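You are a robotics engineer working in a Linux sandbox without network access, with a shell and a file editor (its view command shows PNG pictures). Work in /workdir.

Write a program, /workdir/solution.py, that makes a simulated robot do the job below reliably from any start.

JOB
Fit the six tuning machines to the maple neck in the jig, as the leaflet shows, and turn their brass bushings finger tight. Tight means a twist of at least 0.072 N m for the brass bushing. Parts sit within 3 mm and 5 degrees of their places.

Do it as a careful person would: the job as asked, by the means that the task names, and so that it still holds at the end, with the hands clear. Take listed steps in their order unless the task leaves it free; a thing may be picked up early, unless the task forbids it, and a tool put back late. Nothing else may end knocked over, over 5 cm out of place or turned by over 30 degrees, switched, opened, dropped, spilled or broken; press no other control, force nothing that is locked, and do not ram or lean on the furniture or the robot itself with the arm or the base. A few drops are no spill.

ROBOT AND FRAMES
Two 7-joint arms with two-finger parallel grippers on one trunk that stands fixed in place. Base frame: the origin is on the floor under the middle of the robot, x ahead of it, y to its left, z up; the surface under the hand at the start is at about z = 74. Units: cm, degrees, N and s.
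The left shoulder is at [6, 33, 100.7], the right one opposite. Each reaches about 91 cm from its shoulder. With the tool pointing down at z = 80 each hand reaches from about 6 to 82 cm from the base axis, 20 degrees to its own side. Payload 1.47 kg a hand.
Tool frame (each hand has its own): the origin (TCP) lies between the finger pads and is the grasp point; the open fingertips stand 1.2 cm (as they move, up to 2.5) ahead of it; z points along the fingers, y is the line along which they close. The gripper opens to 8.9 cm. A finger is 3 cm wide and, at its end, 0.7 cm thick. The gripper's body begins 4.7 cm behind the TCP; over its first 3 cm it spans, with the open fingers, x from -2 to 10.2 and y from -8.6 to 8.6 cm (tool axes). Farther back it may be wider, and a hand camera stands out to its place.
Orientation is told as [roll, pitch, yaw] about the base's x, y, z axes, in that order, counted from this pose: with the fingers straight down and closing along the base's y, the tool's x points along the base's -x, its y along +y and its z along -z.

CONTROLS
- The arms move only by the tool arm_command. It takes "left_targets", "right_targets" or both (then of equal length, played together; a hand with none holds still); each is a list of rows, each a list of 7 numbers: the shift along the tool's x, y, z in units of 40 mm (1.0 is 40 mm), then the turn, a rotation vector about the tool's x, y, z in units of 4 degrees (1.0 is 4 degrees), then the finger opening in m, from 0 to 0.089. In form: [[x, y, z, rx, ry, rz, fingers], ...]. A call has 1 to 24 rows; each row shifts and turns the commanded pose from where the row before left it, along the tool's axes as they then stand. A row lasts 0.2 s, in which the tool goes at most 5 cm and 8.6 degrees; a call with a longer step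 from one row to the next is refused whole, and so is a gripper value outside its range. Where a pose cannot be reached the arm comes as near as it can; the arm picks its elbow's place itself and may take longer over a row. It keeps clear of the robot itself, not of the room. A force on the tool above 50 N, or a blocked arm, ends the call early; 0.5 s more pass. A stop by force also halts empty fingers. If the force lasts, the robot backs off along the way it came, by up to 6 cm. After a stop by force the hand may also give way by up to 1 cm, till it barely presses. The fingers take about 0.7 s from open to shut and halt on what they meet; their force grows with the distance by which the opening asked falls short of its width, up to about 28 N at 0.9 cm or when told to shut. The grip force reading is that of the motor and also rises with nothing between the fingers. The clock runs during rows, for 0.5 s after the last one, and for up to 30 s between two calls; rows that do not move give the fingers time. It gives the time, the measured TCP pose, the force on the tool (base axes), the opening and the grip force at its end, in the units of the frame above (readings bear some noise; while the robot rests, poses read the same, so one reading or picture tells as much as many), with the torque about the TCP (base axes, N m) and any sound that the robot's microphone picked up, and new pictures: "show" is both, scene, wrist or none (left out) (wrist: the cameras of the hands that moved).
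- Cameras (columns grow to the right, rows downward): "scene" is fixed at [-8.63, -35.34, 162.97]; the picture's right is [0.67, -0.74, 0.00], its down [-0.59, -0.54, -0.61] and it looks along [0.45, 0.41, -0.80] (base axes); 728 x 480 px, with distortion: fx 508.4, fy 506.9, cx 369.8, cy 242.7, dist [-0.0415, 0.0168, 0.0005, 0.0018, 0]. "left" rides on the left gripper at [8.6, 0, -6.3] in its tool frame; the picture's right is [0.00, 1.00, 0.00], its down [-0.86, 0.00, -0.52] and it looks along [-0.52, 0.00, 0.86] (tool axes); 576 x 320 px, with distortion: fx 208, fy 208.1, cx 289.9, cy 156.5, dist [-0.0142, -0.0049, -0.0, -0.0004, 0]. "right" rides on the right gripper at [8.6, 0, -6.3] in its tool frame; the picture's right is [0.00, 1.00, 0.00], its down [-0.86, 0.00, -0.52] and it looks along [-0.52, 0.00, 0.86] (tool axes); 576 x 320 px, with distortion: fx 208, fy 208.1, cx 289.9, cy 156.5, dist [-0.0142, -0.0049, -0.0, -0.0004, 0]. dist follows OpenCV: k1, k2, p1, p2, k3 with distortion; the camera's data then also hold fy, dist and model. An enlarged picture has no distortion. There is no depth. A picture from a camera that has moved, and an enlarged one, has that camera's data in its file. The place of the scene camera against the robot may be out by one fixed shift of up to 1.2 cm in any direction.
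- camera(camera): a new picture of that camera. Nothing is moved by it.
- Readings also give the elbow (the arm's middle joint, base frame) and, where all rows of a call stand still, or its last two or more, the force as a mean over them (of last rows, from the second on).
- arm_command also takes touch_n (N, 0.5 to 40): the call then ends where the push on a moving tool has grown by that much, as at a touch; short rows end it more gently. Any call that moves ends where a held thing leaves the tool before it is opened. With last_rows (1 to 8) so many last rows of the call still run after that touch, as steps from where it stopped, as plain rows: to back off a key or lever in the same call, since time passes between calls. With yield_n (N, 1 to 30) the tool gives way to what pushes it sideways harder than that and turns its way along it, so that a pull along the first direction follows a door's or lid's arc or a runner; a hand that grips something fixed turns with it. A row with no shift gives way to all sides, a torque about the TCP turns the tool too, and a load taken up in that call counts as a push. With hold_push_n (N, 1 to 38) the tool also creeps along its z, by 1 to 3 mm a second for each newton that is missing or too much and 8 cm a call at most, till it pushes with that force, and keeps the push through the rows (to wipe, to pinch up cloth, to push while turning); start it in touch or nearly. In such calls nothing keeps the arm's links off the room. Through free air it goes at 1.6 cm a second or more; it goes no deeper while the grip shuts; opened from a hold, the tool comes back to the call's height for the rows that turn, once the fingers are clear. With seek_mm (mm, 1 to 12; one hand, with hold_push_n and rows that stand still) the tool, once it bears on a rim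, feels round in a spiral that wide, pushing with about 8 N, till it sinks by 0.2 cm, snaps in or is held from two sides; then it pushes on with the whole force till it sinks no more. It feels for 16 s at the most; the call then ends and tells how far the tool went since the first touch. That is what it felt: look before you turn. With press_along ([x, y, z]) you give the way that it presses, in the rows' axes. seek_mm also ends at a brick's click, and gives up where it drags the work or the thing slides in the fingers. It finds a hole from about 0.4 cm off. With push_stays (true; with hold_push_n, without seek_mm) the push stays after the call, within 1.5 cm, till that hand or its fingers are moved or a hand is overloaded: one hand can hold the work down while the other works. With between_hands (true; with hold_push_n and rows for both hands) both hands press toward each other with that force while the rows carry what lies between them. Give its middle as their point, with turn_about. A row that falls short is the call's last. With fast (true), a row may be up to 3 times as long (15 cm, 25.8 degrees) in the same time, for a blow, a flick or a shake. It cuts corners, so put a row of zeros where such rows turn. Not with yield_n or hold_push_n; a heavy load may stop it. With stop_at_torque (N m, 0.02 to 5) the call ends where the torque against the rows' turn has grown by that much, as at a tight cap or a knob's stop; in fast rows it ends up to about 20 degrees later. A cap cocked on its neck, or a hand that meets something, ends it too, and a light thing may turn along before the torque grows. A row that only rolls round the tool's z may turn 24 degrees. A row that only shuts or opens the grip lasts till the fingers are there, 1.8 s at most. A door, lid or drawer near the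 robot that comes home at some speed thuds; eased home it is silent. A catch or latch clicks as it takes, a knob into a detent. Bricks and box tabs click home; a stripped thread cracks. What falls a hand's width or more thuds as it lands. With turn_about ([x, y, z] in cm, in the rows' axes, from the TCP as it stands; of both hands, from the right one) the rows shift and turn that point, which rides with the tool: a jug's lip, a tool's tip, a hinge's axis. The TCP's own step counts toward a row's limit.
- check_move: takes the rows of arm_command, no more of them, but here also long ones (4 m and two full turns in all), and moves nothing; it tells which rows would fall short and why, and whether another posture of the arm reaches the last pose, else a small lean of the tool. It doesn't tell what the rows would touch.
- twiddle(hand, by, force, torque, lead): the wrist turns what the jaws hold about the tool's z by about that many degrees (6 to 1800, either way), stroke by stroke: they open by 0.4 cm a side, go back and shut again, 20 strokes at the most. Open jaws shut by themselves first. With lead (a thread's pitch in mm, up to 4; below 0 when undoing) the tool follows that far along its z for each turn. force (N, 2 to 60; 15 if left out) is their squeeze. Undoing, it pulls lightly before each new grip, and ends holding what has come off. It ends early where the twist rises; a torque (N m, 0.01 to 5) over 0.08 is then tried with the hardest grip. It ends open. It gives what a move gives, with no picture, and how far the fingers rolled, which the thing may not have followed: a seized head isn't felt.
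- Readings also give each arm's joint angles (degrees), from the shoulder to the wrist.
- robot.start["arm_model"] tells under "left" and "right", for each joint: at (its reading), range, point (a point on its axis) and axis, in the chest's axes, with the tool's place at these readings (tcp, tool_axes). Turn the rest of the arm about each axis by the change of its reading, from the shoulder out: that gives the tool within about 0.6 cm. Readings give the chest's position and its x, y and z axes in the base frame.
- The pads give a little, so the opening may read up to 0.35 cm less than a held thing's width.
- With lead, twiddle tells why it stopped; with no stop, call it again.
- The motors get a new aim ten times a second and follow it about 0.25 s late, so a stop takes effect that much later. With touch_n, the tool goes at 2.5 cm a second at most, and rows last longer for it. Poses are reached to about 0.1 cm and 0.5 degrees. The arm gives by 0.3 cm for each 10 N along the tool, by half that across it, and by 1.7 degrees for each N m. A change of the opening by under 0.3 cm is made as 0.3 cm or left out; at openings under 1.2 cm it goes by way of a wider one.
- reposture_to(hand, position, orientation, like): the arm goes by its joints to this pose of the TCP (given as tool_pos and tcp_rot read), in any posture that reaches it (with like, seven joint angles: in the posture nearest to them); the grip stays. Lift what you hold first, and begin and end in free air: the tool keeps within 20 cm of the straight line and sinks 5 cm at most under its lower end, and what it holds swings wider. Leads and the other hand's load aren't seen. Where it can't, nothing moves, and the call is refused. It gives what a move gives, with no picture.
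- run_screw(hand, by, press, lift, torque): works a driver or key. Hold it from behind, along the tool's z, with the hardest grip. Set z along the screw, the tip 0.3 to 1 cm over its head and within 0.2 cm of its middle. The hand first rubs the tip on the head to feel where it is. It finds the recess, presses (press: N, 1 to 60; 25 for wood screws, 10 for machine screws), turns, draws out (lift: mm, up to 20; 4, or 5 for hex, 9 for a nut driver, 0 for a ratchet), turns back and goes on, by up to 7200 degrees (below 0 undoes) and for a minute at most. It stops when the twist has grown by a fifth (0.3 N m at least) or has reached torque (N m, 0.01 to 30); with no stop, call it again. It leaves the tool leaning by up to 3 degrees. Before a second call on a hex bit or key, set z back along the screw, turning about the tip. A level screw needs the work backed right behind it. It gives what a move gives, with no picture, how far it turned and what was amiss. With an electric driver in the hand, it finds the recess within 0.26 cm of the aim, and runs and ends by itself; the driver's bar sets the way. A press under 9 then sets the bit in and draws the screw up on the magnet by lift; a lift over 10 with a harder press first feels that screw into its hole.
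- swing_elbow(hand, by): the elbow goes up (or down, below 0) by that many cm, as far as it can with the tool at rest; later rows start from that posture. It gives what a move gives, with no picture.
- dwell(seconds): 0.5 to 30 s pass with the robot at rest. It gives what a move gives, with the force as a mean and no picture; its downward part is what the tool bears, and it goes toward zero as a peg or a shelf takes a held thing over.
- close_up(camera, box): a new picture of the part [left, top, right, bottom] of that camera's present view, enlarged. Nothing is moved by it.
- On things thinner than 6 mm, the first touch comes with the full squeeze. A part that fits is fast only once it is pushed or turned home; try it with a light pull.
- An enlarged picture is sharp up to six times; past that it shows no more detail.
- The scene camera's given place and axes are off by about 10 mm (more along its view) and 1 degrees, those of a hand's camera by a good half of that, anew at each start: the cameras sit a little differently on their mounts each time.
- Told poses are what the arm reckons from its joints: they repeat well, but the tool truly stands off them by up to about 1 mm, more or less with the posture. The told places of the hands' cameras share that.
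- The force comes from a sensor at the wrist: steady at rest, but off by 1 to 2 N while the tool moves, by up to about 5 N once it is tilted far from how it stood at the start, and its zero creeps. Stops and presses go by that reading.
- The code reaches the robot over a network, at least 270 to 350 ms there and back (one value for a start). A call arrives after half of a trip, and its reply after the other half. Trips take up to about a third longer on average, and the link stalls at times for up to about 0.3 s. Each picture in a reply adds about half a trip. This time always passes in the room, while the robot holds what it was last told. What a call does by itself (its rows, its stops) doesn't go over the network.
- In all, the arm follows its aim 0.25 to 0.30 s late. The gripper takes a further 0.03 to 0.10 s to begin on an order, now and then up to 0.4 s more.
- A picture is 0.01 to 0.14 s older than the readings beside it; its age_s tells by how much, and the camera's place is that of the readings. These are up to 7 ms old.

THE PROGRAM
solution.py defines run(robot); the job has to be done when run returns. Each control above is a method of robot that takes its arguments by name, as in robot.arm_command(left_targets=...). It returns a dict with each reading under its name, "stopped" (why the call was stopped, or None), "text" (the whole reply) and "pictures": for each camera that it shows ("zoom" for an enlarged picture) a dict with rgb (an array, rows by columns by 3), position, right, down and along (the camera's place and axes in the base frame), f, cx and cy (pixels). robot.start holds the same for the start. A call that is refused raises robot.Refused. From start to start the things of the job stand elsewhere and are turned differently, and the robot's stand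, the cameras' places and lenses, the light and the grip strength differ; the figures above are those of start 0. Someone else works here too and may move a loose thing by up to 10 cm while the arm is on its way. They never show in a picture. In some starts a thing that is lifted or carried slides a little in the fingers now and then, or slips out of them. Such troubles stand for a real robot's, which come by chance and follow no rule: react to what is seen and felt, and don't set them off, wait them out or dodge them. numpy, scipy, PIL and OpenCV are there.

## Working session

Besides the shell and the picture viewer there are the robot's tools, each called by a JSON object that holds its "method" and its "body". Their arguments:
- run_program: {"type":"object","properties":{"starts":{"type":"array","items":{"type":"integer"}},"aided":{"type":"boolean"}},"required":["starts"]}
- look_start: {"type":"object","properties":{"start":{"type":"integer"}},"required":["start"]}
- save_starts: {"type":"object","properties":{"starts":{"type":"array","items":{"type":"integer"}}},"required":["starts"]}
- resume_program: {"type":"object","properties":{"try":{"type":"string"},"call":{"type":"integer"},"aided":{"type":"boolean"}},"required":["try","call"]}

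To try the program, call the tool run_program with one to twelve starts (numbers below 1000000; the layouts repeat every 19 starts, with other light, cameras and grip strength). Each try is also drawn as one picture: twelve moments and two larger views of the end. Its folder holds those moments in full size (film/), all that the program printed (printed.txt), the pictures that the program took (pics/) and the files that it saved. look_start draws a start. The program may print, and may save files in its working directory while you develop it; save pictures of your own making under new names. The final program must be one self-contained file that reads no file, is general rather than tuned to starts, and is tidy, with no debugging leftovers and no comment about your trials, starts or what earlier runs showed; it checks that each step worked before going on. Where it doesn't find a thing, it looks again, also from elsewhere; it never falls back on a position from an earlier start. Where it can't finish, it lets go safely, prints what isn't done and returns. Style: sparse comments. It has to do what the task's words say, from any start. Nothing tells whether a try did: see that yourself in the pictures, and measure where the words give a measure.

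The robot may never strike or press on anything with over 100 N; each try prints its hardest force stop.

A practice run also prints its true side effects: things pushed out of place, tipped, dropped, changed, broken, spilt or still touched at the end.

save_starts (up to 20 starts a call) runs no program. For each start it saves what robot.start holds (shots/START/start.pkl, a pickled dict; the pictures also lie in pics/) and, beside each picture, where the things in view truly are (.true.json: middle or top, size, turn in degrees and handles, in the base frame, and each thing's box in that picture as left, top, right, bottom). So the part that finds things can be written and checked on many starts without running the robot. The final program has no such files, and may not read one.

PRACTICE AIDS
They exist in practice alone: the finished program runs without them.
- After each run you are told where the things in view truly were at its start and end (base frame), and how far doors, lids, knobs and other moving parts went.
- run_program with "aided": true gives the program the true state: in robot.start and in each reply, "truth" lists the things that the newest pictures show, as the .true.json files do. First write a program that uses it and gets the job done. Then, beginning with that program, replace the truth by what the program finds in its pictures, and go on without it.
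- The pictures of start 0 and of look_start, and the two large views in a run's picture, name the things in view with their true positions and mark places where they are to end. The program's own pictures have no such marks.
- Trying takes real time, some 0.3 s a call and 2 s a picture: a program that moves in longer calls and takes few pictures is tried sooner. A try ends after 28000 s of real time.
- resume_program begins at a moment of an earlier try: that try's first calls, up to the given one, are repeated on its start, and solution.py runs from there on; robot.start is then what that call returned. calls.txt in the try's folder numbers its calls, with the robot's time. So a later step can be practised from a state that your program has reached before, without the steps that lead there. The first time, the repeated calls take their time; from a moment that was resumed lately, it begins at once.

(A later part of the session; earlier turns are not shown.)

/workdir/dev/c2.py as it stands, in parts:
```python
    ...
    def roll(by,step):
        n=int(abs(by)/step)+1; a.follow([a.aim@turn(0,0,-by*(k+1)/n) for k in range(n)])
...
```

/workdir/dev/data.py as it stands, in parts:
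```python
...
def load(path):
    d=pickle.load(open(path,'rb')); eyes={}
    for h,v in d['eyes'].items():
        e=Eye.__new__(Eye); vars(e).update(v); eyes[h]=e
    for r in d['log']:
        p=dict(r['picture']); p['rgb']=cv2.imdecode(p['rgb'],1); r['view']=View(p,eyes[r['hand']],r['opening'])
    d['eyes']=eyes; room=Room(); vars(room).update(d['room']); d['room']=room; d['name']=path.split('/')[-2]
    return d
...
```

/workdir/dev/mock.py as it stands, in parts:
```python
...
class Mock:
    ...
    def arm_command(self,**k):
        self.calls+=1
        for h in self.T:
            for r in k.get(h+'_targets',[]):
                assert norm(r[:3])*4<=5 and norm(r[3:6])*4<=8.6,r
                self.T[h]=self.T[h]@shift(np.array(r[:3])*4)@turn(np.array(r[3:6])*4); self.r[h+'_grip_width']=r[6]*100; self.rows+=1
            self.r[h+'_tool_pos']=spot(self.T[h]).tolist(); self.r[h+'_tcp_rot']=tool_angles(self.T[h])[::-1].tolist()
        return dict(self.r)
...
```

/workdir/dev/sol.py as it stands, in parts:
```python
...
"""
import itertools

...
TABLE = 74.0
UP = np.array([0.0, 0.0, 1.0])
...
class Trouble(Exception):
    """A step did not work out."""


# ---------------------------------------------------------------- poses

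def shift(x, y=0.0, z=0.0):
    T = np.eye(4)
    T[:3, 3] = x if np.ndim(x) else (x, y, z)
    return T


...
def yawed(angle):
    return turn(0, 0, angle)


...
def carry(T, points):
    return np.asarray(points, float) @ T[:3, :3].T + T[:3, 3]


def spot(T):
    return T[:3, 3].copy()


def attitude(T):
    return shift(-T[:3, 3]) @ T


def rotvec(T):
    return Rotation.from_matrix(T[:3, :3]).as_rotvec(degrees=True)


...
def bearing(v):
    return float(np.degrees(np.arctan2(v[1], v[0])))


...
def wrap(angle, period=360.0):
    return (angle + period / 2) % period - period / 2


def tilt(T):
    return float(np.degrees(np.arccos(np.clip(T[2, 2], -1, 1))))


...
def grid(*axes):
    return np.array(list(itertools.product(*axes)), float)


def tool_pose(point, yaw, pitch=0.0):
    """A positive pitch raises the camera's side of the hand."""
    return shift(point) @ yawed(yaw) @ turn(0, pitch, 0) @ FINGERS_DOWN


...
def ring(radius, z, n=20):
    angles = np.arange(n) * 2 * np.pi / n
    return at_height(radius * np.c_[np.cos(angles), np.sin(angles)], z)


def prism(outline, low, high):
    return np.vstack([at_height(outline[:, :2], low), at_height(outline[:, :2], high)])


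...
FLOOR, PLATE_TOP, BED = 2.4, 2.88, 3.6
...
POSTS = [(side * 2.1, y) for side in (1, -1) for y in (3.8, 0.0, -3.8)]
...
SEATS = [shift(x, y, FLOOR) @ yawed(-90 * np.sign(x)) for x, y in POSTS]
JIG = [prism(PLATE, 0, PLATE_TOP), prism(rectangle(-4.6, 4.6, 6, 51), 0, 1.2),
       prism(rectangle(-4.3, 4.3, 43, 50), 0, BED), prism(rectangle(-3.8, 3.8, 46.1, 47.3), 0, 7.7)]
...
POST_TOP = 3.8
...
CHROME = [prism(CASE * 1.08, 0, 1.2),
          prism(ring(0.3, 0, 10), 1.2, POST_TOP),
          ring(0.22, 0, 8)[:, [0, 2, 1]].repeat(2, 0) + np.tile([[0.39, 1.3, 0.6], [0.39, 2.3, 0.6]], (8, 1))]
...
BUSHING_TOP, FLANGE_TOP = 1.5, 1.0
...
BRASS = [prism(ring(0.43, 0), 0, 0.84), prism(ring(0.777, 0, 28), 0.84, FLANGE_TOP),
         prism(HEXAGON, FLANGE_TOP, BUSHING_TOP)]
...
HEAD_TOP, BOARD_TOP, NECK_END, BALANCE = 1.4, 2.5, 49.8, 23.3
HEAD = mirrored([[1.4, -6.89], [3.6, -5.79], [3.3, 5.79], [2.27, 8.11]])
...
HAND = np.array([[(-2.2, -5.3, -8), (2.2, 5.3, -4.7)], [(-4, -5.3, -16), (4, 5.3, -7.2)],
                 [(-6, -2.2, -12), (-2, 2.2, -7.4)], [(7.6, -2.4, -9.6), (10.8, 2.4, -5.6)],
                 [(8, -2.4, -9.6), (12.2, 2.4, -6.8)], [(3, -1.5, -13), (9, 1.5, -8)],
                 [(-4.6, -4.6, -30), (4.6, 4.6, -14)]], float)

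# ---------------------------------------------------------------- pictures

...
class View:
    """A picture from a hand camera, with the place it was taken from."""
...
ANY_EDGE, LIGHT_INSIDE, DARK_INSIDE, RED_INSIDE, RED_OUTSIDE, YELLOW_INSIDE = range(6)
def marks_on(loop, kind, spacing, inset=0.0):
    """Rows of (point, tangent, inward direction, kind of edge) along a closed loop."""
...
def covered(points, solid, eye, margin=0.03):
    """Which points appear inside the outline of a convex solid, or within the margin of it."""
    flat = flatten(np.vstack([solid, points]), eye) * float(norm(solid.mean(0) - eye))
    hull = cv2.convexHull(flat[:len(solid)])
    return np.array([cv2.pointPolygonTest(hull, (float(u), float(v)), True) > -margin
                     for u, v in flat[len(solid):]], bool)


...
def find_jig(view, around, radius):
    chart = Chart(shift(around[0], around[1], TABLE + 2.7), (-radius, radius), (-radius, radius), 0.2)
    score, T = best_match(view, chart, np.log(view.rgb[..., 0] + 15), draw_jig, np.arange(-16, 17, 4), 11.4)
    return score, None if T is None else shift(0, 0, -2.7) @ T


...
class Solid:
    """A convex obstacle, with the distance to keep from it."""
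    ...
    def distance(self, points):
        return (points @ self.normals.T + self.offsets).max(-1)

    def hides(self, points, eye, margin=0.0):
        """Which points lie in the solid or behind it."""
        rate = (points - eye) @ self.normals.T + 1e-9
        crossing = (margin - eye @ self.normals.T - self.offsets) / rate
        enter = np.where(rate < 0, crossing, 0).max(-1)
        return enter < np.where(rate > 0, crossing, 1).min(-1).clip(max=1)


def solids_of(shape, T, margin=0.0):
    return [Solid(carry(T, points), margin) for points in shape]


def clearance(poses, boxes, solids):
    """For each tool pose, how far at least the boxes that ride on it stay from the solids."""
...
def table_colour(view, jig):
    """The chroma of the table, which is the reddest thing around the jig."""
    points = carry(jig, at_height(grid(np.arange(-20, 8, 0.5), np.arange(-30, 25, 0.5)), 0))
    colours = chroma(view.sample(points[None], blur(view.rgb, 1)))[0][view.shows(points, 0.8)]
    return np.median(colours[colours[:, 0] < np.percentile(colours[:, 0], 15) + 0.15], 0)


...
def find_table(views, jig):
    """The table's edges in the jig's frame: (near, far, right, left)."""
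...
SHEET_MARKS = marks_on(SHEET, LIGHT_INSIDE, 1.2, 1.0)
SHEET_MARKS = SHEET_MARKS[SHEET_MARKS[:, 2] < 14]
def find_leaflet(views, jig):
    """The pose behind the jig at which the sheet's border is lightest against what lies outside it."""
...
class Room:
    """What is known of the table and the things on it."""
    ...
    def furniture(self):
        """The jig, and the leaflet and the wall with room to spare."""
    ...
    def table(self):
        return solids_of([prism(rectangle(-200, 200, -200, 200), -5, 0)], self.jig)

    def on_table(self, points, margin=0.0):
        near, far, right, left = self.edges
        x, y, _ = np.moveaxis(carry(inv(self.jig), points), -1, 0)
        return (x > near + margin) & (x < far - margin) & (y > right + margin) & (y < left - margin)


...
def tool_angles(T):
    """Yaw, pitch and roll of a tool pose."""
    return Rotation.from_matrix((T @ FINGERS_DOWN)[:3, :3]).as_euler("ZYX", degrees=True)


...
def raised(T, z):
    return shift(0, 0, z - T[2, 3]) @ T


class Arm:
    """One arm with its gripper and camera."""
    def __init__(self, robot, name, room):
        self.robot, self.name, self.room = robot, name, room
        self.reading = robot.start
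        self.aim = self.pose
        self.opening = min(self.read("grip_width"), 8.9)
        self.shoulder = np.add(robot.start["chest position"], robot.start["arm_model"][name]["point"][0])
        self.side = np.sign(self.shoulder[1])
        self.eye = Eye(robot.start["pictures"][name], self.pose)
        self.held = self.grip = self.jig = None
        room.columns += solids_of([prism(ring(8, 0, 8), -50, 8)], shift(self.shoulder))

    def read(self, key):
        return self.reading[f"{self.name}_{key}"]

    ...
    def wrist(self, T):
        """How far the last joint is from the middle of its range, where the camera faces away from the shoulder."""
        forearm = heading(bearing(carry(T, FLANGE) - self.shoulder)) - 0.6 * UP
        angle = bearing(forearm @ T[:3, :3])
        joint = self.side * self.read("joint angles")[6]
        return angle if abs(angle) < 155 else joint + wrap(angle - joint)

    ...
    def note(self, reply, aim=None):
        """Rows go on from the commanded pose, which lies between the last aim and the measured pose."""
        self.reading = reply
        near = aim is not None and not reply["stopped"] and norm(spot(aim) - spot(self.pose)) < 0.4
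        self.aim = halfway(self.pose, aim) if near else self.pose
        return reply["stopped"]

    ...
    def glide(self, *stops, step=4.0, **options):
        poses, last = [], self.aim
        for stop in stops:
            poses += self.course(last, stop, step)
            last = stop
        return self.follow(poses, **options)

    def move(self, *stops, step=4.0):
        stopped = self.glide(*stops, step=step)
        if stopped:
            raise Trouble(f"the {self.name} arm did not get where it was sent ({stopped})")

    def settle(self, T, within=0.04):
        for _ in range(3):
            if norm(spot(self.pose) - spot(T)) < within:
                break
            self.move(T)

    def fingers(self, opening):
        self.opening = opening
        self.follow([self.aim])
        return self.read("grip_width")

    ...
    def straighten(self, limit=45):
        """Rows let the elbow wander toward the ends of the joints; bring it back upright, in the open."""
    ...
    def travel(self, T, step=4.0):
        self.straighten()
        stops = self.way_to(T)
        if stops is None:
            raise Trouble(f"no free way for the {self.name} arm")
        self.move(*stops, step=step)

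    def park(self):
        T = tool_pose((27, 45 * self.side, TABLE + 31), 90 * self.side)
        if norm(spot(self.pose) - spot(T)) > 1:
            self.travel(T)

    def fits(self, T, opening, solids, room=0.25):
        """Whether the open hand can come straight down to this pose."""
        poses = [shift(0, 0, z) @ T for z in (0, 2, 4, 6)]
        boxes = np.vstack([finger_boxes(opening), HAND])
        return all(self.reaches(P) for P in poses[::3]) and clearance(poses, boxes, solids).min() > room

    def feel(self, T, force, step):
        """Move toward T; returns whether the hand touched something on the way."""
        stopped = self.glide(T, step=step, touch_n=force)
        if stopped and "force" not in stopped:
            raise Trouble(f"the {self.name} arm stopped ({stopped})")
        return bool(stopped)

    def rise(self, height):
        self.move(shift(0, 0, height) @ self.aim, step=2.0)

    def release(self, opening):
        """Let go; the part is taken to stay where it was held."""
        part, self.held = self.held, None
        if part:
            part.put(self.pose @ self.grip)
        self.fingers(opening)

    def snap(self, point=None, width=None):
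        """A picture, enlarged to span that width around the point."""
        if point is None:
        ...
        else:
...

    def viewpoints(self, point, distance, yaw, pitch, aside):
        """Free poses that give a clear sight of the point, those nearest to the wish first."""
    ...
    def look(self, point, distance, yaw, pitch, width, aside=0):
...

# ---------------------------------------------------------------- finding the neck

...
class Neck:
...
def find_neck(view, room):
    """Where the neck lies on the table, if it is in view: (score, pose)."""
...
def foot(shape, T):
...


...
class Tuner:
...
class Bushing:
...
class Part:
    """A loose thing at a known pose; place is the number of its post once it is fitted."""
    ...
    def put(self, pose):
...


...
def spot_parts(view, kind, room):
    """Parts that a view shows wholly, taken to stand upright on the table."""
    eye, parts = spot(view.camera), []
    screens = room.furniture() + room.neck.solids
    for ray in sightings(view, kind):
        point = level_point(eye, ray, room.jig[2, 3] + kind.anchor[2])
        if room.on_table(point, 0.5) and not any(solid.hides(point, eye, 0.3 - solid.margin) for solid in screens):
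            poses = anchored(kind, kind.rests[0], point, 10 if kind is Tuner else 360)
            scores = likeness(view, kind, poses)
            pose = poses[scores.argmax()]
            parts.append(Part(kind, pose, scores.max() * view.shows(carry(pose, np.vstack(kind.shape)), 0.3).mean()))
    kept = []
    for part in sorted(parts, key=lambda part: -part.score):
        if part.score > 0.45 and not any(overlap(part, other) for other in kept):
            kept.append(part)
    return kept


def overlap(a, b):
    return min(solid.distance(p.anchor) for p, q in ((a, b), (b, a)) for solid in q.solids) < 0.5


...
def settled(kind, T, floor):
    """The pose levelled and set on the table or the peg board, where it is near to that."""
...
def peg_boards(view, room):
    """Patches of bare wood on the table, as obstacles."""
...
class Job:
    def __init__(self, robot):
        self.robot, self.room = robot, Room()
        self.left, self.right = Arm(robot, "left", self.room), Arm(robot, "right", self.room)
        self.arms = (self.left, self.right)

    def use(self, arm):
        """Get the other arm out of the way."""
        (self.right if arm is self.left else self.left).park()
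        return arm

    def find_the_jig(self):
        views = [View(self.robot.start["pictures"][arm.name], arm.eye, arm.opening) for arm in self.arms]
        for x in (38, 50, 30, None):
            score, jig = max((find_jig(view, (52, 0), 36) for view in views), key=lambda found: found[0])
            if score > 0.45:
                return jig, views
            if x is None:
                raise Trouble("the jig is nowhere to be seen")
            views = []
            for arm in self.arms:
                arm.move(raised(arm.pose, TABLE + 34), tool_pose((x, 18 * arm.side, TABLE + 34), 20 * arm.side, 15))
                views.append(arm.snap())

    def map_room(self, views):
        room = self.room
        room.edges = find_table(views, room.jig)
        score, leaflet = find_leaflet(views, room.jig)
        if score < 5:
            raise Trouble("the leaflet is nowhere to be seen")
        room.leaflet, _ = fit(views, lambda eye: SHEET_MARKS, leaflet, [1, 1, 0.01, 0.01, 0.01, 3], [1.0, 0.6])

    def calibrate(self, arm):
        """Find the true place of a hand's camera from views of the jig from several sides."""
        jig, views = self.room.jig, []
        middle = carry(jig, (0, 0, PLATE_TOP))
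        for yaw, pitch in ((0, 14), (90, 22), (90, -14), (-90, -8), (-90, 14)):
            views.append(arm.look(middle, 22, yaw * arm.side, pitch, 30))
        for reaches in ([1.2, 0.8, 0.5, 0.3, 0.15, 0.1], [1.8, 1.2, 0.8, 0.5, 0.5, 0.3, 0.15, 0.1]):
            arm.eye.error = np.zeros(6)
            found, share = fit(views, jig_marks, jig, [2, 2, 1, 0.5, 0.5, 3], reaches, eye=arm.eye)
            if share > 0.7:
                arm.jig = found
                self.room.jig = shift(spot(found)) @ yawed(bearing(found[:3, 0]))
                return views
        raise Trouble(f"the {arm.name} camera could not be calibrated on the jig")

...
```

```bash
cd /workdir && git init -q 2>/dev/null; rm -f src/j_job.py; cat > src/j_scout.py <<'E'
# ---------------------------------------------------------------- looking around

class Scout:
    """Keeps track of the things on the table with the hand cameras."""

    def __init__(self, robot):
        self.robot, self.room = robot, Room()
        self.left, self.right = Arm(robot, "left", self.room), Arm(robot, "right", self.room)
        self.arms = (self.left, self.right)

    def use(self, arm):
        """Get the other arm out of the way."""
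        (self.right if arm is self.left else self.left).park()
        return arm

    def arms_for(self, point):
        return self.arms if point[1] > 17 else self.arms[::-1]

    def find_the_jig(self):
        views = [View(self.robot.start["pictures"][arm.name], arm.eye, arm.opening) for arm in self.arms]
        for x in (38, 50, 30, None):
            score, jig = max((find_jig(view, (52, 0), 36) for view in views), key=lambda found: found[0])
            if score > 0.45:
                return jig, views
            if x is None:
                raise Trouble("the jig is nowhere to be seen")
            views = []
            for arm in self.arms:
                arm.move(raised(arm.pose, TABLE + 34), tool_pose((x, 18 * arm.side, TABLE + 34), 20 * arm.side, 15))
                views.append(arm.snap())

    def map_room(self, views):
        room = self.room
        room.edges = find_table(views, room.jig)
        score, leaflet = find_leaflet(views, room.jig)
        if score < 5:
            raise Trouble("the leaflet is nowhere to be seen")
        room.leaflet, _ = fit(views, lambda eye: SHEET_MARKS, leaflet, [1, 1, 0.01, 0.01, 0.01, 3], [1.0, 0.6])

    def calibrate(self, arm):
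        """Find the true place of a hand's camera from views of the jig from several sides."""
        jig, views = self.room.jig, []
        middle = carry(jig, (0, 0, PLATE_TOP))
        for yaw, pitch, aside in ((0, 14, -12), (90, 22, 0), (90, -12, 11), (-90, -8, 0), (-90, 14, -11), (-40, 5, 11)):
            views.append(arm.look(middle, 22, yaw * arm.side, pitch, 30, aside * arm.side))
        for reaches in ([1.2, 0.8, 0.5, 0.3, 0.15, 0.1], [1.8, 1.2, 0.8, 0.5, 0.5, 0.3, 0.15, 0.1]):
            arm.eye.error = np.zeros(6)
            found, share = fit(views, jig_marks, jig, [2, 2, 1, 0.05, 0.05, 3], reaches, eye=arm.eye)
            if share > 0.7:
                arm.jig = self.room.jig = shift(spot(found)) @ yawed(bearing(found[:3, 0]))
                return views
        raise Trouble(f"the {arm.name} camera could not be calibrated on the jig")

    def get_bearings(self):
        self.room.jig, views = self.find_the_jig()
        for view in views:
            view.eye.table = table_colour(view, self.room.jig)
        self.map_room(views)
        for arm in self.arms:
            self.use(arm).opening = 2.2
            arm.straighten(limit=0)
            self.calibrate(arm)
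            views.append(arm.look(carry(self.room.jig, (-2, 28 * arm.side + 10, 0)), 40, 0, 12, 200))
        self.map_room(views)
        self.locate_neck(views[2])
        self.room.clutter = [solid for view in views[2:] for solid in peg_boards(view, self.room)]
        self.search(lambda: all(len(self.loose(kind, 0.75)) >= 6 for kind in (Tuner, Bushing)), yaws=[90])

    def locate_neck(self, view=None):
        room = self.room
        for y, yaw in ((30, 0), (15, 40), (45, -40), (-20, 0), (None, None)):
            if view is not None:
                score, pose = find_neck(view, room)
                if score > 0.6:
                    pose, share = fit([view], Neck.marks, pose, [1, 1, 0.02, 0.02, 0.02, 3], [1.2, 0.8, 0.5, 0.3],
                                      Neck.middle, screens=room.furniture())
                    if share > 0.85:
                        room.neck = Part(Neck, pose)
                        return
            if y is None:
                raise Trouble("the neck is nowhere to be seen")
            point = carry(room.jig, (-6, y, 0))
            view = self.use(self.arms_for(point)[0]).look(point, 40, yaw, 12, 200)

    def loose(self, kind, score=0.0):
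        return [part for part in self.room.parts if part.kind is kind and part.place is None and part.score >= score]

    def take_in(self, view):
        room = self.room
        for kind in (Tuner, Bushing):
            for part in spot_parts(view, kind, room):
                same = [other for other in room.parts if other.kind is kind and overlap(part, other)]
                if all(other.score < part.score for other in same):
                    room.parts = [other for other in room.parts if other not in same] + [part]

    def tiles(self):
        """Points that cover the table, row after row from its right end."""
        near, far, right, left = self.room.edges
        points = [carry(self.room.jig, (x, y, 0)) for row, y in enumerate(np.arange(right + 8, left, 13))
                  for x in (far - 14, near + 12)[::(-1) ** row]]
        return [point for point in points if self.room.furniture()[len(JIG)].distance(point + UP) > -3]

    def search(self, done, around=None, yaws=(90, -90, 0)):
        """Look over the table from one side after another, till done."""
        points = self.tiles()
        if around is not None:
            nearby = [around * (1, 1, 0) + (0, y, TABLE) for y in (0, -8, 8)]
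            points = nearby + sorted(points, key=lambda point: norm(point - around))
        for yaw, point in itertools.product(yaws, points):
            if done():
                break
            arm = self.arms_for(point)[0]
            if next(arm.viewpoints(point, 27, yaw, 0, 0), None) is not None:
                self.take_in(self.use(arm).look(point, 27, yaw, 0, 40))

    def forget(self, part):
        """Drop a part that is not where it was taken to be, and look for it nearby."""
        self.room.parts.remove(part)
        self.missed = part.middle

    def next_part(self, kind):
        """Upright parts near the jig come first, and those that gave trouble last."""
        wanted = 6 - sum(part.kind is kind and part.place is not None for part in self.room.parts)
        if self.missed is not None:
            around, self.missed, looks = self.missed, None, itertools.count()
            self.search(lambda: len(self.loose(kind, 0.7)) >= wanted or next(looks) >= 4, around)
        self.search(lambda: self.loose(kind))
        if not self.loose(kind):
            raise Stuck(f"no more {kind.name} is to be found")
        return min(self.loose(kind), key=lambda part: (part.score < 0.7, part.failures // 2, tilt(part.pose) > 20,
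                                                       norm(part.middle - spot(self.room.jig))))

    def inspect(self, part):
        """See from two sides how a part lies."""
        arm, kind = self.use(self.arms_for(part.middle)[0]), part.kind
        away = bearing(part.middle - arm.shoulder) + 180
        side = np.sign(arm.wrist(arm.aim)) or 1
        views = [arm.look(part.middle, 19, away + side * angle, 0, 14) for angle in (130, 50)]
        pose, share = identify(views, kind, part.anchor)
        if share < 0.65:
            self.forget(part)
            raise Trouble(f"a {kind.name} is not where it was")
        part.put(settled(kind, pose, arm.jig[2, 3]))
        part.score = 2
        self.room.parts = [other for other in self.room.parts if other.score > 1 or not overlap(part, other)]
        for view in views:
            self.take_in(view)


E
cat > src/k_handle.py <<'E'
# ---------------------------------------------------------------- picking up and setting down

TIP = 2.48


def held_at(point, yaw, pitch, along, depth):
    """The tool pose that has the point between its pads, that far along them and from their tips."""
    return tool_pose(point, yaw, pitch) @ shift(-along, 0, depth - TIP)


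def droop(pitch, along, depth):
    """How far the fingers' lowest corner lies under the point that they hold."""
    return abs(np.sin(np.radians(pitch))) * (1.5 + along * np.sign(pitch)) + np.cos(np.radians(pitch)) * depth


def fitting_holds(part):
    """Holds on an upright part that leave it in the camera's view, in the part's frame, the best first."""
    if part.kind is Bushing:
        return [held_at((0, 0, FLANGE_TOP + 0.1), yaw, 0, 0, 0) for yaw in range(0, 360, 60)]
    options = sorted(grid(np.arange(-195, 16, 15), (0, 15, 30, 40)), key=lambda o: abs(wrap(o[0], 180)) / 3 + o[1])
    return [held_at(Tuner.handle, yaw, pitch, 0, 0.8) for yaw, pitch in options]


def landing(kind, grip, floor):
    """The level tool pose that sets a held part down as upright as the fingers' corners allow."""
    along, _, ahead = carry(grip, kind.handle)
    poses = []
    for pitch in range(-33, 57, 2):
        T = tool_pose((0, 0, 0), 0, pitch)
        T = shift(0, 0, floor - foot(kind.shape, T @ grip)) @ T
        if carry(T @ grip, kind.handle)[2] - floor - droop(pitch, along, TIP - ahead) > 0.1:
            poses.append(T)
    return min(poses, key=lambda T: tilt(T @ grip), default=None)


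def righting_holds(part, floor):
    """Holds that let a part be set down more upright than it lies, the best first."""
    kind, handle = part.kind, carry(part.pose, part.kind.handle)
    lean = bearing(part.pose[:3, 2])
    level = min(tilt(part.pose), 180 - tilt(part.pose)) < 6
    states = np.array([tilt(rest) for rest in kind.rests] + [999])
    options = []
    for yaw, pitch, along, depth in itertools.product((lean, lean + 180), (-30, -20, -10, 0, 10, 20, 30, 40, 48, 55),
                                                      (0, -0.5, 0.5, -0.95, 0.95), (0.35, 0.75)):
        T = held_at(handle, yaw, pitch, along, depth)
        down = landing(kind, inv(T) @ part.pose, 0) if handle[2] - floor - droop(pitch, along, depth) > 0.08 else None
        if down is not None:
            result = tilt(down @ inv(T) @ part.pose)
            state = states[states > result - 16].min()
            cost = state + max(result - state, 0) + abs(pitch) / 8 + 4 * abs(along) - 4 * depth
            if state < tilt(part.pose) - 20 or state == 0:
                options += [(cost, held_at(handle, yaw + extra, pitch, along, depth))
                            for extra in (range(0, 180 if state == 0 else 360, 15) if level else [0])]
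    return [T for _, T in sorted(options, key=lambda option: option[0])]


class Handler(Scout):
    """Picks parts up, and sets them down where they can be taken properly."""

    def obstacles(self, part):
        """The things in the hand's way, with those pieces of the part that the fingers must not touch."""
        own = [part.solids[k] for k in (0, 1, 3)] if part.kind is Tuner else []
        return self.room.solids(part) + self.room.table() + own

    def pick(self, arm, part, T):
        kind, hold = part.kind, inv(part.pose) @ T
        arm.opening = kind.opening
        self.use(arm).travel(shift(0, 0, 3) @ T)
        view = arm.snap(part.middle, 12)
        pose, share = fit([view], kind.marks, part.pose, [0.3, 0.3, 0.003, 0.01, 0.01, 5], [0.3, 0.2, 0.1, 0.06],
                          kind.middle)
        if share < 0.6:
            raise Trouble(f"a {kind.name} has moved")
        part.put(pose)
        T = pose @ hold
        arm.move(shift(0, 0, 2.3) @ T)
        if arm.feel(T, 8, 0.5):
            raise Trouble(f"the fingers met something over a {kind.name}")
        arm.settle(T, 0.08)
        arm.grasp(part, kind.handle)
        arm.rise(3)

    def gauge(self, arm, view):
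        """Measure how the held part sits in the fingers; a large change is a slide along them."""
        kind, tool = arm.held.kind, view.tool
        expected = tool @ arm.grip
        pose, share = fit([view], kind.marks, expected, [0.2, 0.1, 0.004, 0.3, 1.0, 4], [0.25, 0.15, 0.1, 0.06],
                          kind.middle, axes=tool)
        if share < 0.6 or norm(carry(pose, kind.middle) - carry(expected, kind.middle)) > 0.22:
            for drop in (0.2, 0.6, 1.0):
                other, better = fit([view], kind.marks, shift(0, 0, -drop) @ expected, [0.1, 0.1, 0.5, 0.5, 8, 8],
                                    [0.5, 0.3, 0.2, 0.1, 0.06], kind.middle, axes=tool)
                if better > share - 0.02:
                    pose, share = other, better
        if share < 0.45:
            raise Trouble(f"the {kind.name} does not sit in the fingers as it should")
        arm.grip = inv(tool) @ pose

    def free_place(self, arm, part, grip):
        """A tool pose that sets the part on bare table, in easy reach of both arms."""
        room = self.room
        down = landing(part.kind, grip, arm.jig[2, 3])
        if down is None:
            return None
        down = shift(-carry(down @ grip, part.kind.middle) * (1, 1, 0)) @ down
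        solids, wish = room.solids(part), np.array([min(room.jig[0, 3] - 8, 46), room.jig[1, 3] - 14, TABLE])
        points = carry(room.jig, grid(np.arange(-30, 20, 2.5), np.arange(-45, 45, 2.5), [0.5]))
        free = room.on_table(points, 6) & (np.min([solid.distance(points) for solid in solids], 0) > 4.5)
        for point in sorted(points[free], key=lambda point: norm(point - wish))[:40]:
            for angle in (60, -60, 30, -30, 90, -90, 0, 120, -120):
                T = shift(point * (1, 1, 0)) @ yawed(bearing(point - arm.shoulder) + 180 + angle) @ down
                if arm.fits(T, part.kind.opening, solids + room.table()):
                    return T
        return None

    def set_down(self, arm):
        part = arm.held
        T = self.free_place(arm, part, arm.grip)
        if T is None:
            raise Trouble(f"there is no room to set a {part.kind.name} down")
        arm.travel(shift(0, 0, 2) @ T)
        arm.feel(shift(0, 0, -0.25) @ T, 3, 0.2)
        arm.release(part.kind.opening)
        arm.rise(4)

    def rearrange(self, part):
        """Set a part down again, more upright and easier to get at."""
        floor = self.room.jig[2, 3]
        holds, solids = righting_holds(part, floor), self.obstacles(part)
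        for T, arm in itertools.product(holds, self.arms_for(part.middle)):
            if arm.fits(T, part.kind.opening, solids) and self.free_place(arm, part, inv(T) @ part.pose) is not None:
                self.pick(arm, part, T)
                self.set_down(arm)
                return
        raise Trouble(f"a {part.kind.name} cannot be got at")

    def fetch(self, kind, goals):
        """Pick up a part in a hold that also serves at one of the goals; returns the arm."""
        part = self.next_part(kind)
        part.failures += 1
        for _ in range(6):
            self.inspect(part)
            if tilt(part.pose) < 25:
                solids = self.obstacles(part)
                for arm, hold in itertools.product(self.arms_for(part.middle), fitting_holds(part)):
                    if (arm.fits(part.pose @ hold, kind.opening, solids)
                            and any(arm.fits(goal @ hold, kind.opening, self.room.solids(part)) for goal in goals)):
                        self.pick(arm, part, part.pose @ hold)
                        return arm
            self.rearrange(part)
        raise Trouble(f"a {kind.name} would not stand upright")

    def recover(self):
        """Set down what is held and lift the hands."""
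        for arm in self.arms:
            if arm.held and not arm.holds_on():
                part = arm.held
                arm.release(part.kind.opening)
                part.put(shift(0, 0, self.room.jig[2, 3] - foot(part.kind.shape, part.pose)) @ part.pose)
            if not arm.held:
                arm.fingers(max(arm.opening, arm.read("grip_width"), 1.8))
            if arm.pose[2, 3] < TABLE + 12:
                arm.glide(raised(arm.pose, TABLE + 12), step=1.0)
            if arm.held and arm.held.kind is not Neck:
                self.set_down(arm)


E
cat > src/l_job.py <<'E'
# ---------------------------------------------------------------- the job

THREAD_START, TIGHT, PITCH = 4.75, 0.11, 0.1
HEAD_SOLID = [prism(HEAD, 0, HEAD_TOP)]


def post_marks(eye):
    """A post in its hole, in the frame of the neck with its origin under that hole."""
    top = FLOOR + POST_TOP - BED
    rim = marks_on(ring(0.524, HEAD_TOP, 30), DARK_INSIDE, 0.06)
    return np.vstack([rim[~covered(rim[:, :3], prism(ring(0.3, 0), HEAD_TOP, top), eye, 0.05)],
                      marks_on(ring(0.205, top), ANY_EDGE, 0.06)])


class Job(Handler):
    def fitted(self, kind, place):
        return next((part for part in self.room.parts if part.kind is kind and part.place == place), None)

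    def persist(self, step, *arguments, tries=7):
        for _ in range(tries):
            try:
                return step(*arguments)
            except (Trouble, self.robot.Refused) as trouble:
                print(f"{trouble}; trying again")
                with contextlib.suppress(Trouble, self.robot.Refused):
                    self.recover()
        raise Stuck("a step failed again and again")

    def sight_jig(self, arm, view, slack=0.1):
        things = [part for part in self.room.parts + [self.room.neck] if part is not arm.held]
        near = [solid for part in things if norm(part.anchor - spot(arm.jig)) < 30 for solid in part.solids]
        if arm.held:
            near += solids_of(arm.held.kind.shape, arm.pose @ arm.grip)
        screens = [Solid(solid.corners, 0.12) for solid in near]
        jig, share = fit([view], jig_marks, arm.jig, [slack, slack, 0.003, 0.01, 0.01, 0.3], [0.2, 0.12, 0.08],
                         screens=screens)
        return jig if share > 0.5 else arm.jig

    # ---- tuning machines

    def fit_tuner(self, place):
        arm = self.fetch(Tuner, [self.room.jig @ SEATS[place]])
        part, seat = arm.held, arm.jig @ SEATS[place]
        arm.travel(shift(0, 0, 5) @ seat @ inv(arm.grip))
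        self.gauge(arm, arm.snap(carry(arm.pose @ arm.grip, Tuner.middle), 10))
        arm.move(shift(0, 0, 4.6) @ seat @ inv(arm.grip))
        if arm.feel(shift(0, 0, 0.9) @ seat @ inv(arm.grip), 6, 0.5):
            raise Trouble("the tuning machine met something over its pocket")
        for _ in range(3):
            view = arm.snap(carry(seat, (0, 0.5, 1)), 13)
            self.gauge(arm, view)
            seat = self.sight_jig(arm, view) @ SEATS[place]
            arm.settle(shift(0, 0, 0.75) @ seat @ inv(arm.grip))
            arm.feel(shift(0, 0, -0.4) @ seat @ inv(arm.grip), 5, 0.13)
            if (inv(seat) @ arm.pose @ arm.grip)[2, 3] < 0.25:
                break
            arm.rise(0.5)
        else:
            raise Trouble("the tuning machine does not go into its pocket")
        arm.release(Tuner.opening)
        arm.rise(3.5)
        if not self.seated(arm, arm.snap(part.middle, 13), place):
            part.failures = -2
            raise Trouble("the tuning machine is not down in its pocket")
        part.put(self.room.jig @ SEATS[place])
        part.place = place

    def seated(self, arm, view, place):
        seat = self.sight_jig(arm, view) @ SEATS[place]
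        pose, share = fit([view], Tuner.marks, seat, [0.2, 0.2, 0.004, 2, 2, 4], [0.25, 0.15, 0.1, 0.06], Tuner.middle)
        corners = np.array([[0, 0, 1.2], [0, 0, POST_TOP], Tuner.anchor])
        return share > 0.5 and norm(carry(pose, corners) - carry(seat, corners), axis=1).max() < 0.28

    # ---- the neck

    def pick_neck(self):
        room, arm = self.room, self.use(self.left)
        neck, goal = room.neck, arm.jig @ shift(0, 0, BED)
        views = [arm.look(carry(neck.pose, (0, y, 2)), 23, 75, 10, 30) for y in (1, 45)]
        pose, share = fit(views, Neck.marks, neck.pose, [1, 1, 0.02, 0.02, 0.05, 3], [0.8, 0.5, 0.3, 0.15, 0.1],
                          Neck.middle, screens=room.furniture())
        if share < 0.6:
            self.locate_neck()
            raise Trouble("the neck has moved")
        neck.put(pose)
        self.take_in(arm.look(neck.middle, 25, 90, 8, 30))
        holds = [tool_pose((0, BALANCE + y, z), 90) for z, y in sorted(
            grid((2.9, 3.3, 3.6), (0, -1, 1, -2, 2)), key=lambda o: 3 * o[0] + abs(o[1]))]
        hold = next((hold for hold in holds if arm.fits(pose @ hold, Neck.opening, room.solids(neck))
                     and arm.reaches(goal @ hold)), None)
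        if hold is None:
            part = min(room.parts, key=lambda part: norm(part.middle - neck.middle))
            self.inspect(part)
            self.rearrange(part)
            raise Trouble(f"a {part.kind.name} was in the way of the fingers")
        arm.opening = Neck.opening
        arm.travel(shift(0, 0, 9) @ pose @ hold)
        pose, share = fit([arm.snap()], Neck.marks, pose, [0.3, 0.3, 0.02, 0.02, 0.02, 0.5], [0.5, 0.3, 0.15], Neck.middle)
        if share < 0.6:
            raise Trouble("the neck has moved")
        neck.put(pose)
        arm.move(shift(0, 0, 3) @ pose @ hold)
        if arm.feel(pose @ hold, 8, 0.5):
            raise Trouble("the fingers met something beside the neck")
        arm.grasp(neck, Neck.middle)
        arm.rise(2)

    def sight_neck(self, watcher):
        """The held neck's pose, from the holder's view of its board and the watcher's view of its head."""
        arm, neck = self.left, self.room.neck
        neck.put(arm.pose @ arm.grip)
        head = watcher.snap(carry(self.room.jig, (0, 0, 6)), 24)
        head.told = arm.jig @ inv(self.sight_jig(watcher, head)) @ head.told
        views = [head, arm.snap(carry(neck.pose, (0, BALANCE, BOARD_TOP)), 14)]
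        for reaches in ([0.5, 0.3, 0.15, 0.1], [1.5, 1.0, 0.7, 0.5, 0.3, 0.15, 0.1]):
            pose, share = fit(views, Neck.marks, neck.pose, [0.3, 0.5, 0.5, 2, 0.5, 1], reaches, Neck.middle)
            if share > 0.6:
                arm.grip = inv(arm.pose) @ pose
                return
        raise Trouble("the neck cannot be made out over the jig")

    def lay_neck(self):
        arm, watcher, room = self.left, self.right, self.room
        if not arm.held:
            self.pick_neck()
        neck, bed = room.neck, arm.jig @ shift(0, 0, BED)
        arm.travel(shift(0, 0, 5.2) @ bed @ inv(arm.grip), step=2.5)
        neck.put(arm.pose @ arm.grip)
        watcher.opening = 8.0
        watcher.look(carry(room.jig, (0, 1, 6)), 20, 90, 12, 24)
        for height in (4.6, 3.0):
            self.sight_neck(watcher)
            arm.settle(shift(0, 0, height + 0.3) @ bed @ inv(arm.grip), 0.1) if height > 4 else None
            if arm.feel(shift(0, 0, height) @ bed @ inv(arm.grip), 8, 0.25):
                raise Trouble("the neck met something on its way down")
        self.sight_neck(watcher)
        arm.settle(shift(0, 0, 3.0) @ bed @ inv(arm.grip))
        arm.feel(shift(0, 0, -0.5) @ bed @ inv(arm.grip), 9, 0.2)
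        if (inv(bed) @ arm.pose @ arm.grip @ shift(Neck.middle))[2, 3] > BOARD_TOP + 0.45:
            arm.rise(3)
            raise Trouble("the neck does not go down over the posts")
        arm.release(Neck.opening + 0.6)
        arm.rise(8)
        view = watcher.snap(carry(room.jig, (0, 0, 5)), 24)
        bed = self.sight_jig(watcher, view) @ shift(0, 0, BED)
        pose, share = fit([view], Neck.marks, bed, [0.3, 0.3, 0.5, 1, 1, 1], [0.4, 0.25, 0.15, 0.1], screens=[
            solid for part in room.parts if part.place is not None for solid in solids_of(CHROME[1:2], part.pose, 0.05)])
        if share < 0.5 or norm(spot(inv(bed) @ pose)) > 0.3:
            neck.put(pose)
            raise Trouble("the neck does not lie in the jig")
        neck.put(room.jig @ inv(bed @ shift(0, 0, -BED)) @ pose)
        neck.place = 0

    # ---- bushings

    def stroke_start(self, arm, axis, corner):
        """The tool pose on a bushing's flats from which the hand can roll a third of a turn, far from the leaflet."""
        solids = [solid for solid in self.room.furniture()]
        options = []
        for yaw in corner + np.arange(0, 360, 60):
            poses = [held_at(axis, yaw - angle, 0, 0, 0) for angle in range(0, 121, 20)]
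            wrists = [wrap(bearing(T[:3, 0]) - bearing(axis - arm.shoulder)) for T in poses]
            if all(arm.reaches(T) for T in poses) and np.ptp(wrists) < 130:
                options.append((min(clearance(poses, HAND, solids).min(), 3) - abs(wrists[3] + 60 * arm.side) / 200, poses[0]))
        room, T = max(options, key=lambda option: option[0], default=(-1, None))
        return T if room > -0.5 else None

    def fit_bushing(self, place):
        part = self.fitted(Bushing, place) or self.start_bushing(place)
        self.tighten(part)

    def start_bushing(self, place):
        """Slide a bushing over a post, down to the thread."""
        hole = shift(*POSTS[place], BED)
        start = self.room.jig @ hole @ shift(0, 0, THREAD_START - BED)
        arm = self.fetch(Bushing, [start @ yawed(angle) for angle in (0, 90, 180, 270)])
        part, post = arm.held, arm.jig @ hole
        above = FLOOR + POST_TOP - BED + 0.6
        T = self.stroke_start(arm, carry(post, (0, 0, 3)), 0)
        if T is None:
            raise Trouble("the hand has no room over the post")

        def over(height):
            pose = attitude(T) @ arm.grip
            return shift(carry(post, (0, 0, height)) - spot(pose)) @ attitude(T)

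        arm.travel(over(above + 1))
        for _ in range(3):
            view = arm.snap(carry(post, (0, 0, 2.8)), 8)
            self.gauge(arm, view)
            screens = solids_of(BRASS, arm.pose @ arm.grip, 0.05)
            found, share = fit([view], post_marks, post, [0.2, 0.2, 0.003, 0.01, 0.01, 0.1], [0.2, 0.12, 0.07, 0.05],
                               screens=screens)
            post = found if share > 0.5 else post
            arm.move(over(above - 0.3))
            arm.settle(over(above - 0.3))
            arm.feel(over(THREAD_START - BED - 0.4), 4, 0.16)
            if (arm.pose @ arm.grip)[2, 3] < post[2, 3] + THREAD_START - BED + 0.3:
                break
            arm.move(over(above + 1), step=1.0)
        else:
            raise Trouble("the bushing does not go over the post")
        arm.release(2.0)
        part.put(shift(carry(post, (0, 0, THREAD_START - BED))) @ yawed(tool_angles(arm.pose)[0]))
        part.place = place
        return part

    def sight_bushing(self, arm, part):
        """Where a bushing stands on its post, and how far its flange is above the neck."""
        view = arm.snap(part.middle, 8)
        head = arm.jig[2, 3] + BED + HEAD_TOP
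        post = solids_of(CHROME[1:2], shift(part.pose[0, 3], part.pose[1, 3], head - 2.6), 0.03)[0]

        def marks(eye):
            rows = Bushing.marks(eye)
            return rows[(rows[:, 2] > 0.83) & ~post.hides(carry(part.pose, rows[:, :3]), spot(view.camera), 0.03)]

        pose, share = max((fit([view], marks, part.pose @ yawed(spin), [0.02, 0.02, 0.5, 0.5, 0.5, 15],
                               [0.35, 0.2, 0.1, 0.06], Bushing.middle) for spin in Bushing.spins), key=lambda f: f[1])
        if share < 0.5:
            self.room.parts.remove(part)
            self.missed = part.middle
            raise Trouble("the bushing is not on its post")
        part.put(pose)
        return pose[2, 3] + 0.84 - head

    def tighten(self, part):
        """Run a bushing down in strokes of a third of a turn, then twist it tight."""
        arm = next((arm for arm in sorted(self.arms, key=lambda arm: norm(spot(arm.pose) - part.middle))
                    if self.stroke_start(arm, part.middle, 0) is not None), None)
        if arm is None:
            raise Stuck("no hand can turn a bushing there")
        T = self.stroke_start(arm, carry(part.pose, (0, 0, FLANGE_TOP + 0.12)), bearing(part.pose[:3, 0]))
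        arm.opening = 2.0
        if norm(spot(arm.pose) - spot(T)) > 1:
            self.use(arm).travel(shift(0, 0, 2.5) @ T)
            self.sight_bushing(arm, part)
            T = self.stroke_start(arm, carry(part.pose, (0, 0, FLANGE_TOP + 0.12)), bearing(part.pose[:3, 0]))
            arm.move(shift(0, 0, 2) @ T)
            arm.feel(T, 6, 0.4)
        arm.move(T)
        lowest = arm.jig[2, 3] + BED + HEAD_TOP + 0.16 + 0.08 + TIP
        for _ in range(27):
            if not Bushing.widths[0] < arm.fingers(0.6) < Bushing.widths[1]:
                raise Trouble("the fingers do not hold the bushing")
            stopped = arm.roll(120, stop_at_torque=0.06)
            arm.fingers(2.0)
            if stopped:
                break
            arm.roll(-120)
            T = raised(T, max(T[2, 3] - PITCH / 3, lowest))
            arm.move(T)
        for _ in range(4):
            reply = self.robot.twiddle(hand=arm.name, by=60, force=15, torque=TIGHT, lead=10 * PITCH)
            arm.note(reply)
            if "rose to the torque" in reply["text"]:
                break
        arm.opening = 2.0
        part.put(raised(part.pose, arm.jig[2, 3] + BED + HEAD_TOP - 0.84))
        arm.rise(2.5)
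        if self.sight_bushing(arm, part) > 0.25 or "rose to the torque" not in reply["text"]:
            raise Trouble("the bushing is not tight")


def run(robot):
    job = Job(robot)
    steps = ([("finding the things", job.get_bearings)]
             + [(f"tuning machine {k + 1}", job.fit_tuner, k) for k in range(6)] + [("the neck", job.lay_neck)]
             + [(f"bushing {k + 1}", job.fit_bushing, k) for k in range(6)])
    try:
        while steps:
            job.persist(*steps[0][1:])
            steps.pop(0)
    except Stuck as reason:
        print(f"{reason}; not done: {', '.join(step[0] for step in steps)}")
    for arm in job.arms:
        with contextlib.suppress(Trouble, robot.Refused):
            arm.park()
E
python - <<'E'
def sub(path, old, new, n=1):
    s=open(path).read(); assert old in s,(path,old); open(path,'w').write(s.replace(old,new,n))
sub('src/a_base.py','import itertools','import contextlib\nimport itertools')
sub('src/a_base.py','''    """A step did not work out."""
''','''    """A step did not work out."""


class Stuck(Exception):
    """The job cannot go on."""
''')
sub('src/j_scout.py','''        self.arms = (self.left, self.right)
''','''        self.arms = (self.left, self.right)
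        self.missed = None
''')
sub('src/f_arm.py','''    def release(self''','''    def roll(self, angle, **options):
        """Turn about the tool's axis alone; returns why the arm stopped early, if it did."""
        count = int(np.ceil(abs(angle) / 24))
        rows = [[0, 0, 0, 0, 0, angle / count / 4, self.opening / 100]] * count
        return self.note(self.robot.arm_command(**{f"{self.name}_targets": rows}, **options), self.aim @ yawed(angle))

    def holds_on(self):
        low, high = self.held.kind.widths
        return low < self.read("grip_width") < high

    def grasp(self, part, handle):
        """Shut the fingers on a part, which draws its handle to the middle between them."""
        self.fingers(0)
        grip = inv(self.pose) @ part.pose
        self.held, self.grip = part, shift(0, -carry(grip, handle)[1], 0) @ grip
        if not self.holds_on():
            self.release(part.kind.opening)
            raise Trouble(f"the fingers missed the {part.kind.name}")

    def release(self''')
sub('src/f_arm.py','''        if stopped:
            raise Trouble(f"the {self.name} arm did not get where it was sent ({stopped})")
''','''        if self.held and not self.holds_on():
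            raise Trouble(f"the {self.held.kind.name} slipped out of the fingers")
        if stopped:
            raise Trouble(f"the {self.name} arm did not get where it was sent ({stopped})")
''')
sub('src/e_room.py','-200, 200), -5, 0)], self.jig)','-200, 200), -5, 0)], self.jig, -0.2)')
sub('src/g_parts.py','''room.furniture() + room.neck.solids
    for ray''','''room.furniture() + [solid for part in room.parts + [room.neck] for solid in part.solids
                                  if part.kind is Neck or part.place is not None]
    for ray''')
sub('src/g_parts.py','''for solid in q.solids) < 0.5''','''for solid in q.solids) < 0.9''')
E
cat > dev/spy.py <<'E'
# ---- dev logging
import pickle, time, traceback, sys, builtins
_LOGF=open('log.txt','a',buffering=1); _PICS=open('pics.pkl','ab'); _ST={'clock':0,'n':0,'truth':None,'t0':time.time()}
def log(*a): builtins.print('%4.0f'%_ST['clock'],*a,file=_LOGF)
def print(*a):
    log('PRINT',*a); builtins.print('%.0f'%_ST['clock'],*a)
def pz(T): return '%s y%.1f t%.1f'%(spot(T).round(2),bearing(T[:3,0]),tilt(T))
_note=Arm.note
def note_spy(self,reply,aim=None):
    r=_note(self,reply,aim); _ST['clock']=reply['clock']
    extra=[l for l in reply['text'].split('\n') if not l.startswith(('left_','right_','chest','clock')) and 'joints allow' not in l]
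    miss=(spot(self.pose)-spot(aim)).round(2) if aim is not None else ''
    log('   mv',self.name[0],spot(self.pose).round(2),tool_angles(self.pose).round(1),'u%.0f'%self.wrist(self.pose),'J',*np.round(self.read('joint angles')).astype(int),'w',self.read('grip_width'),'F',self.read('ft_force'),'M',self.read('wrist_torque'),'miss',miss,extra or '')
    return r
Arm.note=note_spy
_view=View.__init__
def view_spy(self,picture,eye,opening):
    _view(self,picture,eye,opening); _ST['n']+=1; self.n=_ST['n']
    p=dict(picture); p['rgb']=cv2.imencode('.jpg',p['rgb'],[1,97,cv2.IMWRITE_JPEG_SAMPLING_FACTOR,cv2.IMWRITE_JPEG_SAMPLING_FACTOR_444])[1]
    who=[f.name for f in traceback.extract_stack()[-6:-1] if f.name not in('snap','look','<listcomp>','persist')]
    pickle.dump(dict(n=self.n,picture=p,eye=dict(vars(eye)),opening=opening,who=who,truth=_ST['truth'],clock=_ST['clock']),_PICS); _PICS.flush()
    log('  pic',self.n,who[-1])
View.__init__=view_spy
_fit=fit
def fit(views,marks_of,T,slack,reaches,about=(0,0,0),**k):
    P,s=_fit(views,marks_of,T,slack,reaches,about,**k); who=traceback.extract_stack()[-2].name
    if who!='identify':
        ax=k.get('axes',np.eye(4))[:3,:3]
        log('  fit',who,[v.n for v in views],'%.2f'%s,pz(P),'d',((carry(P,about)-carry(T,about))@ax).round(2),(rotvec(P@inv(T))@ax).round(1))
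        pickle.dump(dict(fit=who,views=[v.n for v in views],T=T,P=P,share=s,errors=[v.eye.error.copy() for v in views],told=[v.told for v in views],marks=[marks_of(carry(inv(P),spot(v.camera))) for v in views]),_PICS); _PICS.flush()
    return P,s
_identify=identify
def identify(views,kind,point):
    P,s=_identify(views,kind,point)
    log('  identify',kind.name,[v.n for v in views],'%.2f'%s,pz(P) if P is not None else None,'foot %.2f'%foot(kind.shape,P) if P is not None else '')
    if P is not None: pickle.dump(dict(fit='identify',views=[v.n for v in views],T=P,P=P,share=s,errors=[v.eye.error.copy() for v in views],told=[v.told for v in views],marks=[kind.marks(carry(inv(P),spot(v.camera))) for v in views]),_PICS)
    return P,s
class Tap:
    def __init__(self,robot): self._r=robot; self.calls=0
    def __getattr__(self,name):
        a=getattr(self._r,name)
        if name in('start','Refused') or not callable(a): return a
        def call(**k):
            self.calls+=1; r=a(**k)
            if r.get('truth') and name in('camera','close_up'):
                _ST['truth']=r['truth']
                hand=[(t['name'][:4],t['centre'],t['yaw'],t['tilt']) for t in r['truth'] if t['name'][0] in 'tbm' and t['foot_top_z'][0]>75.2 and (t['name'][0]!='t' or t['foot_top_z'][0]>76.5 or t['tilt']>1)]
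                if hand: log('  truth',*hand)
            return r
        return call
_persist=Job.persist
def persist_spy(self,step,*a,**k):
    log('STEP',step.__name__,a,'call',self.robot.calls,'real %.0f'%(time.time()-_ST['t0']))
    try:
        st=dict(room=self.room,missed=self.missed,arms={m.name:{k:v for k,v in vars(m).items() if k not in('robot','reading')} for m in self.arms})
        open('state_%d.txt'%self.robot.calls,'w').write(freeze(st))
    except Exception as e: log('state',e)
    if STOP_AT and STOP_AT==(step.__name__,*a): raise Stuck('dev stop')
    r=_persist(self,step,*a,**k)
    if step.__name__=='get_bearings':
        for m in self.arms: log('CAL',m.name,m.eye.error.round(2),pz(m.jig))
        log('PARTS',[(p.kind.name[0],p.middle[:2].round(1).tolist(),round(p.score,2)) for p in self.room.parts],'clutter',[(s.corners.min(0).round().tolist(),s.corners.max(0).round().tolist()) for s in self.room.clutter])
    return r
Job.persist=persist_spy
import io,base64,zlib
class _P(pickle.Pickler):
    def persistent_id(self,o): return o.__name__ if isinstance(o,type) and o.__name__ in('Room','Part','Solid','Eye','Tuner','Bushing','Neck') else None
    def reducer_override(self,o):
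        if type(o).__name__ in('Room','Part','Solid','Eye'): return (object.__new__,(type(o),),dict(vars(o)))
        return NotImplemented
class _U(pickle.Unpickler):
    def persistent_load(self,n): return globals()[n]
def freeze(o): b=io.BytesIO(); _P(b).dump(o); return base64.b64encode(zlib.compress(b.getvalue())).decode()
def thaw(s): return _U(io.BytesIO(zlib.decompress(base64.b64decode(s)))).load()
STOP_AT=None; STATE=None; SKIP=0
_run=run
def run(robot):
    np.set_printoptions(suppress=True,linewidth=200)
    try: _run(Tap(robot))
    finally: log('END real %.0f'%(time.time()-_ST['t0'])); builtins.print('clock %.0f real %.0f'%(_ST['clock'],time.time()-_ST['t0']))
E
dev/build.sh dev/spy.py; python -c "
import ast;ast.parse(open('solution.py').read())"; python -m pyflakes dev/sol.py 2>&1 | head; cat runs/016_start99/calls.txt | head -5
```

```text
python3.13: No module named pyflakes
1 4.1 s arm_command
2 6.4 s reposture_to
3 8.7 s arm_command
4 11.1 s arm_command
5 12.6 s reposture_to
```

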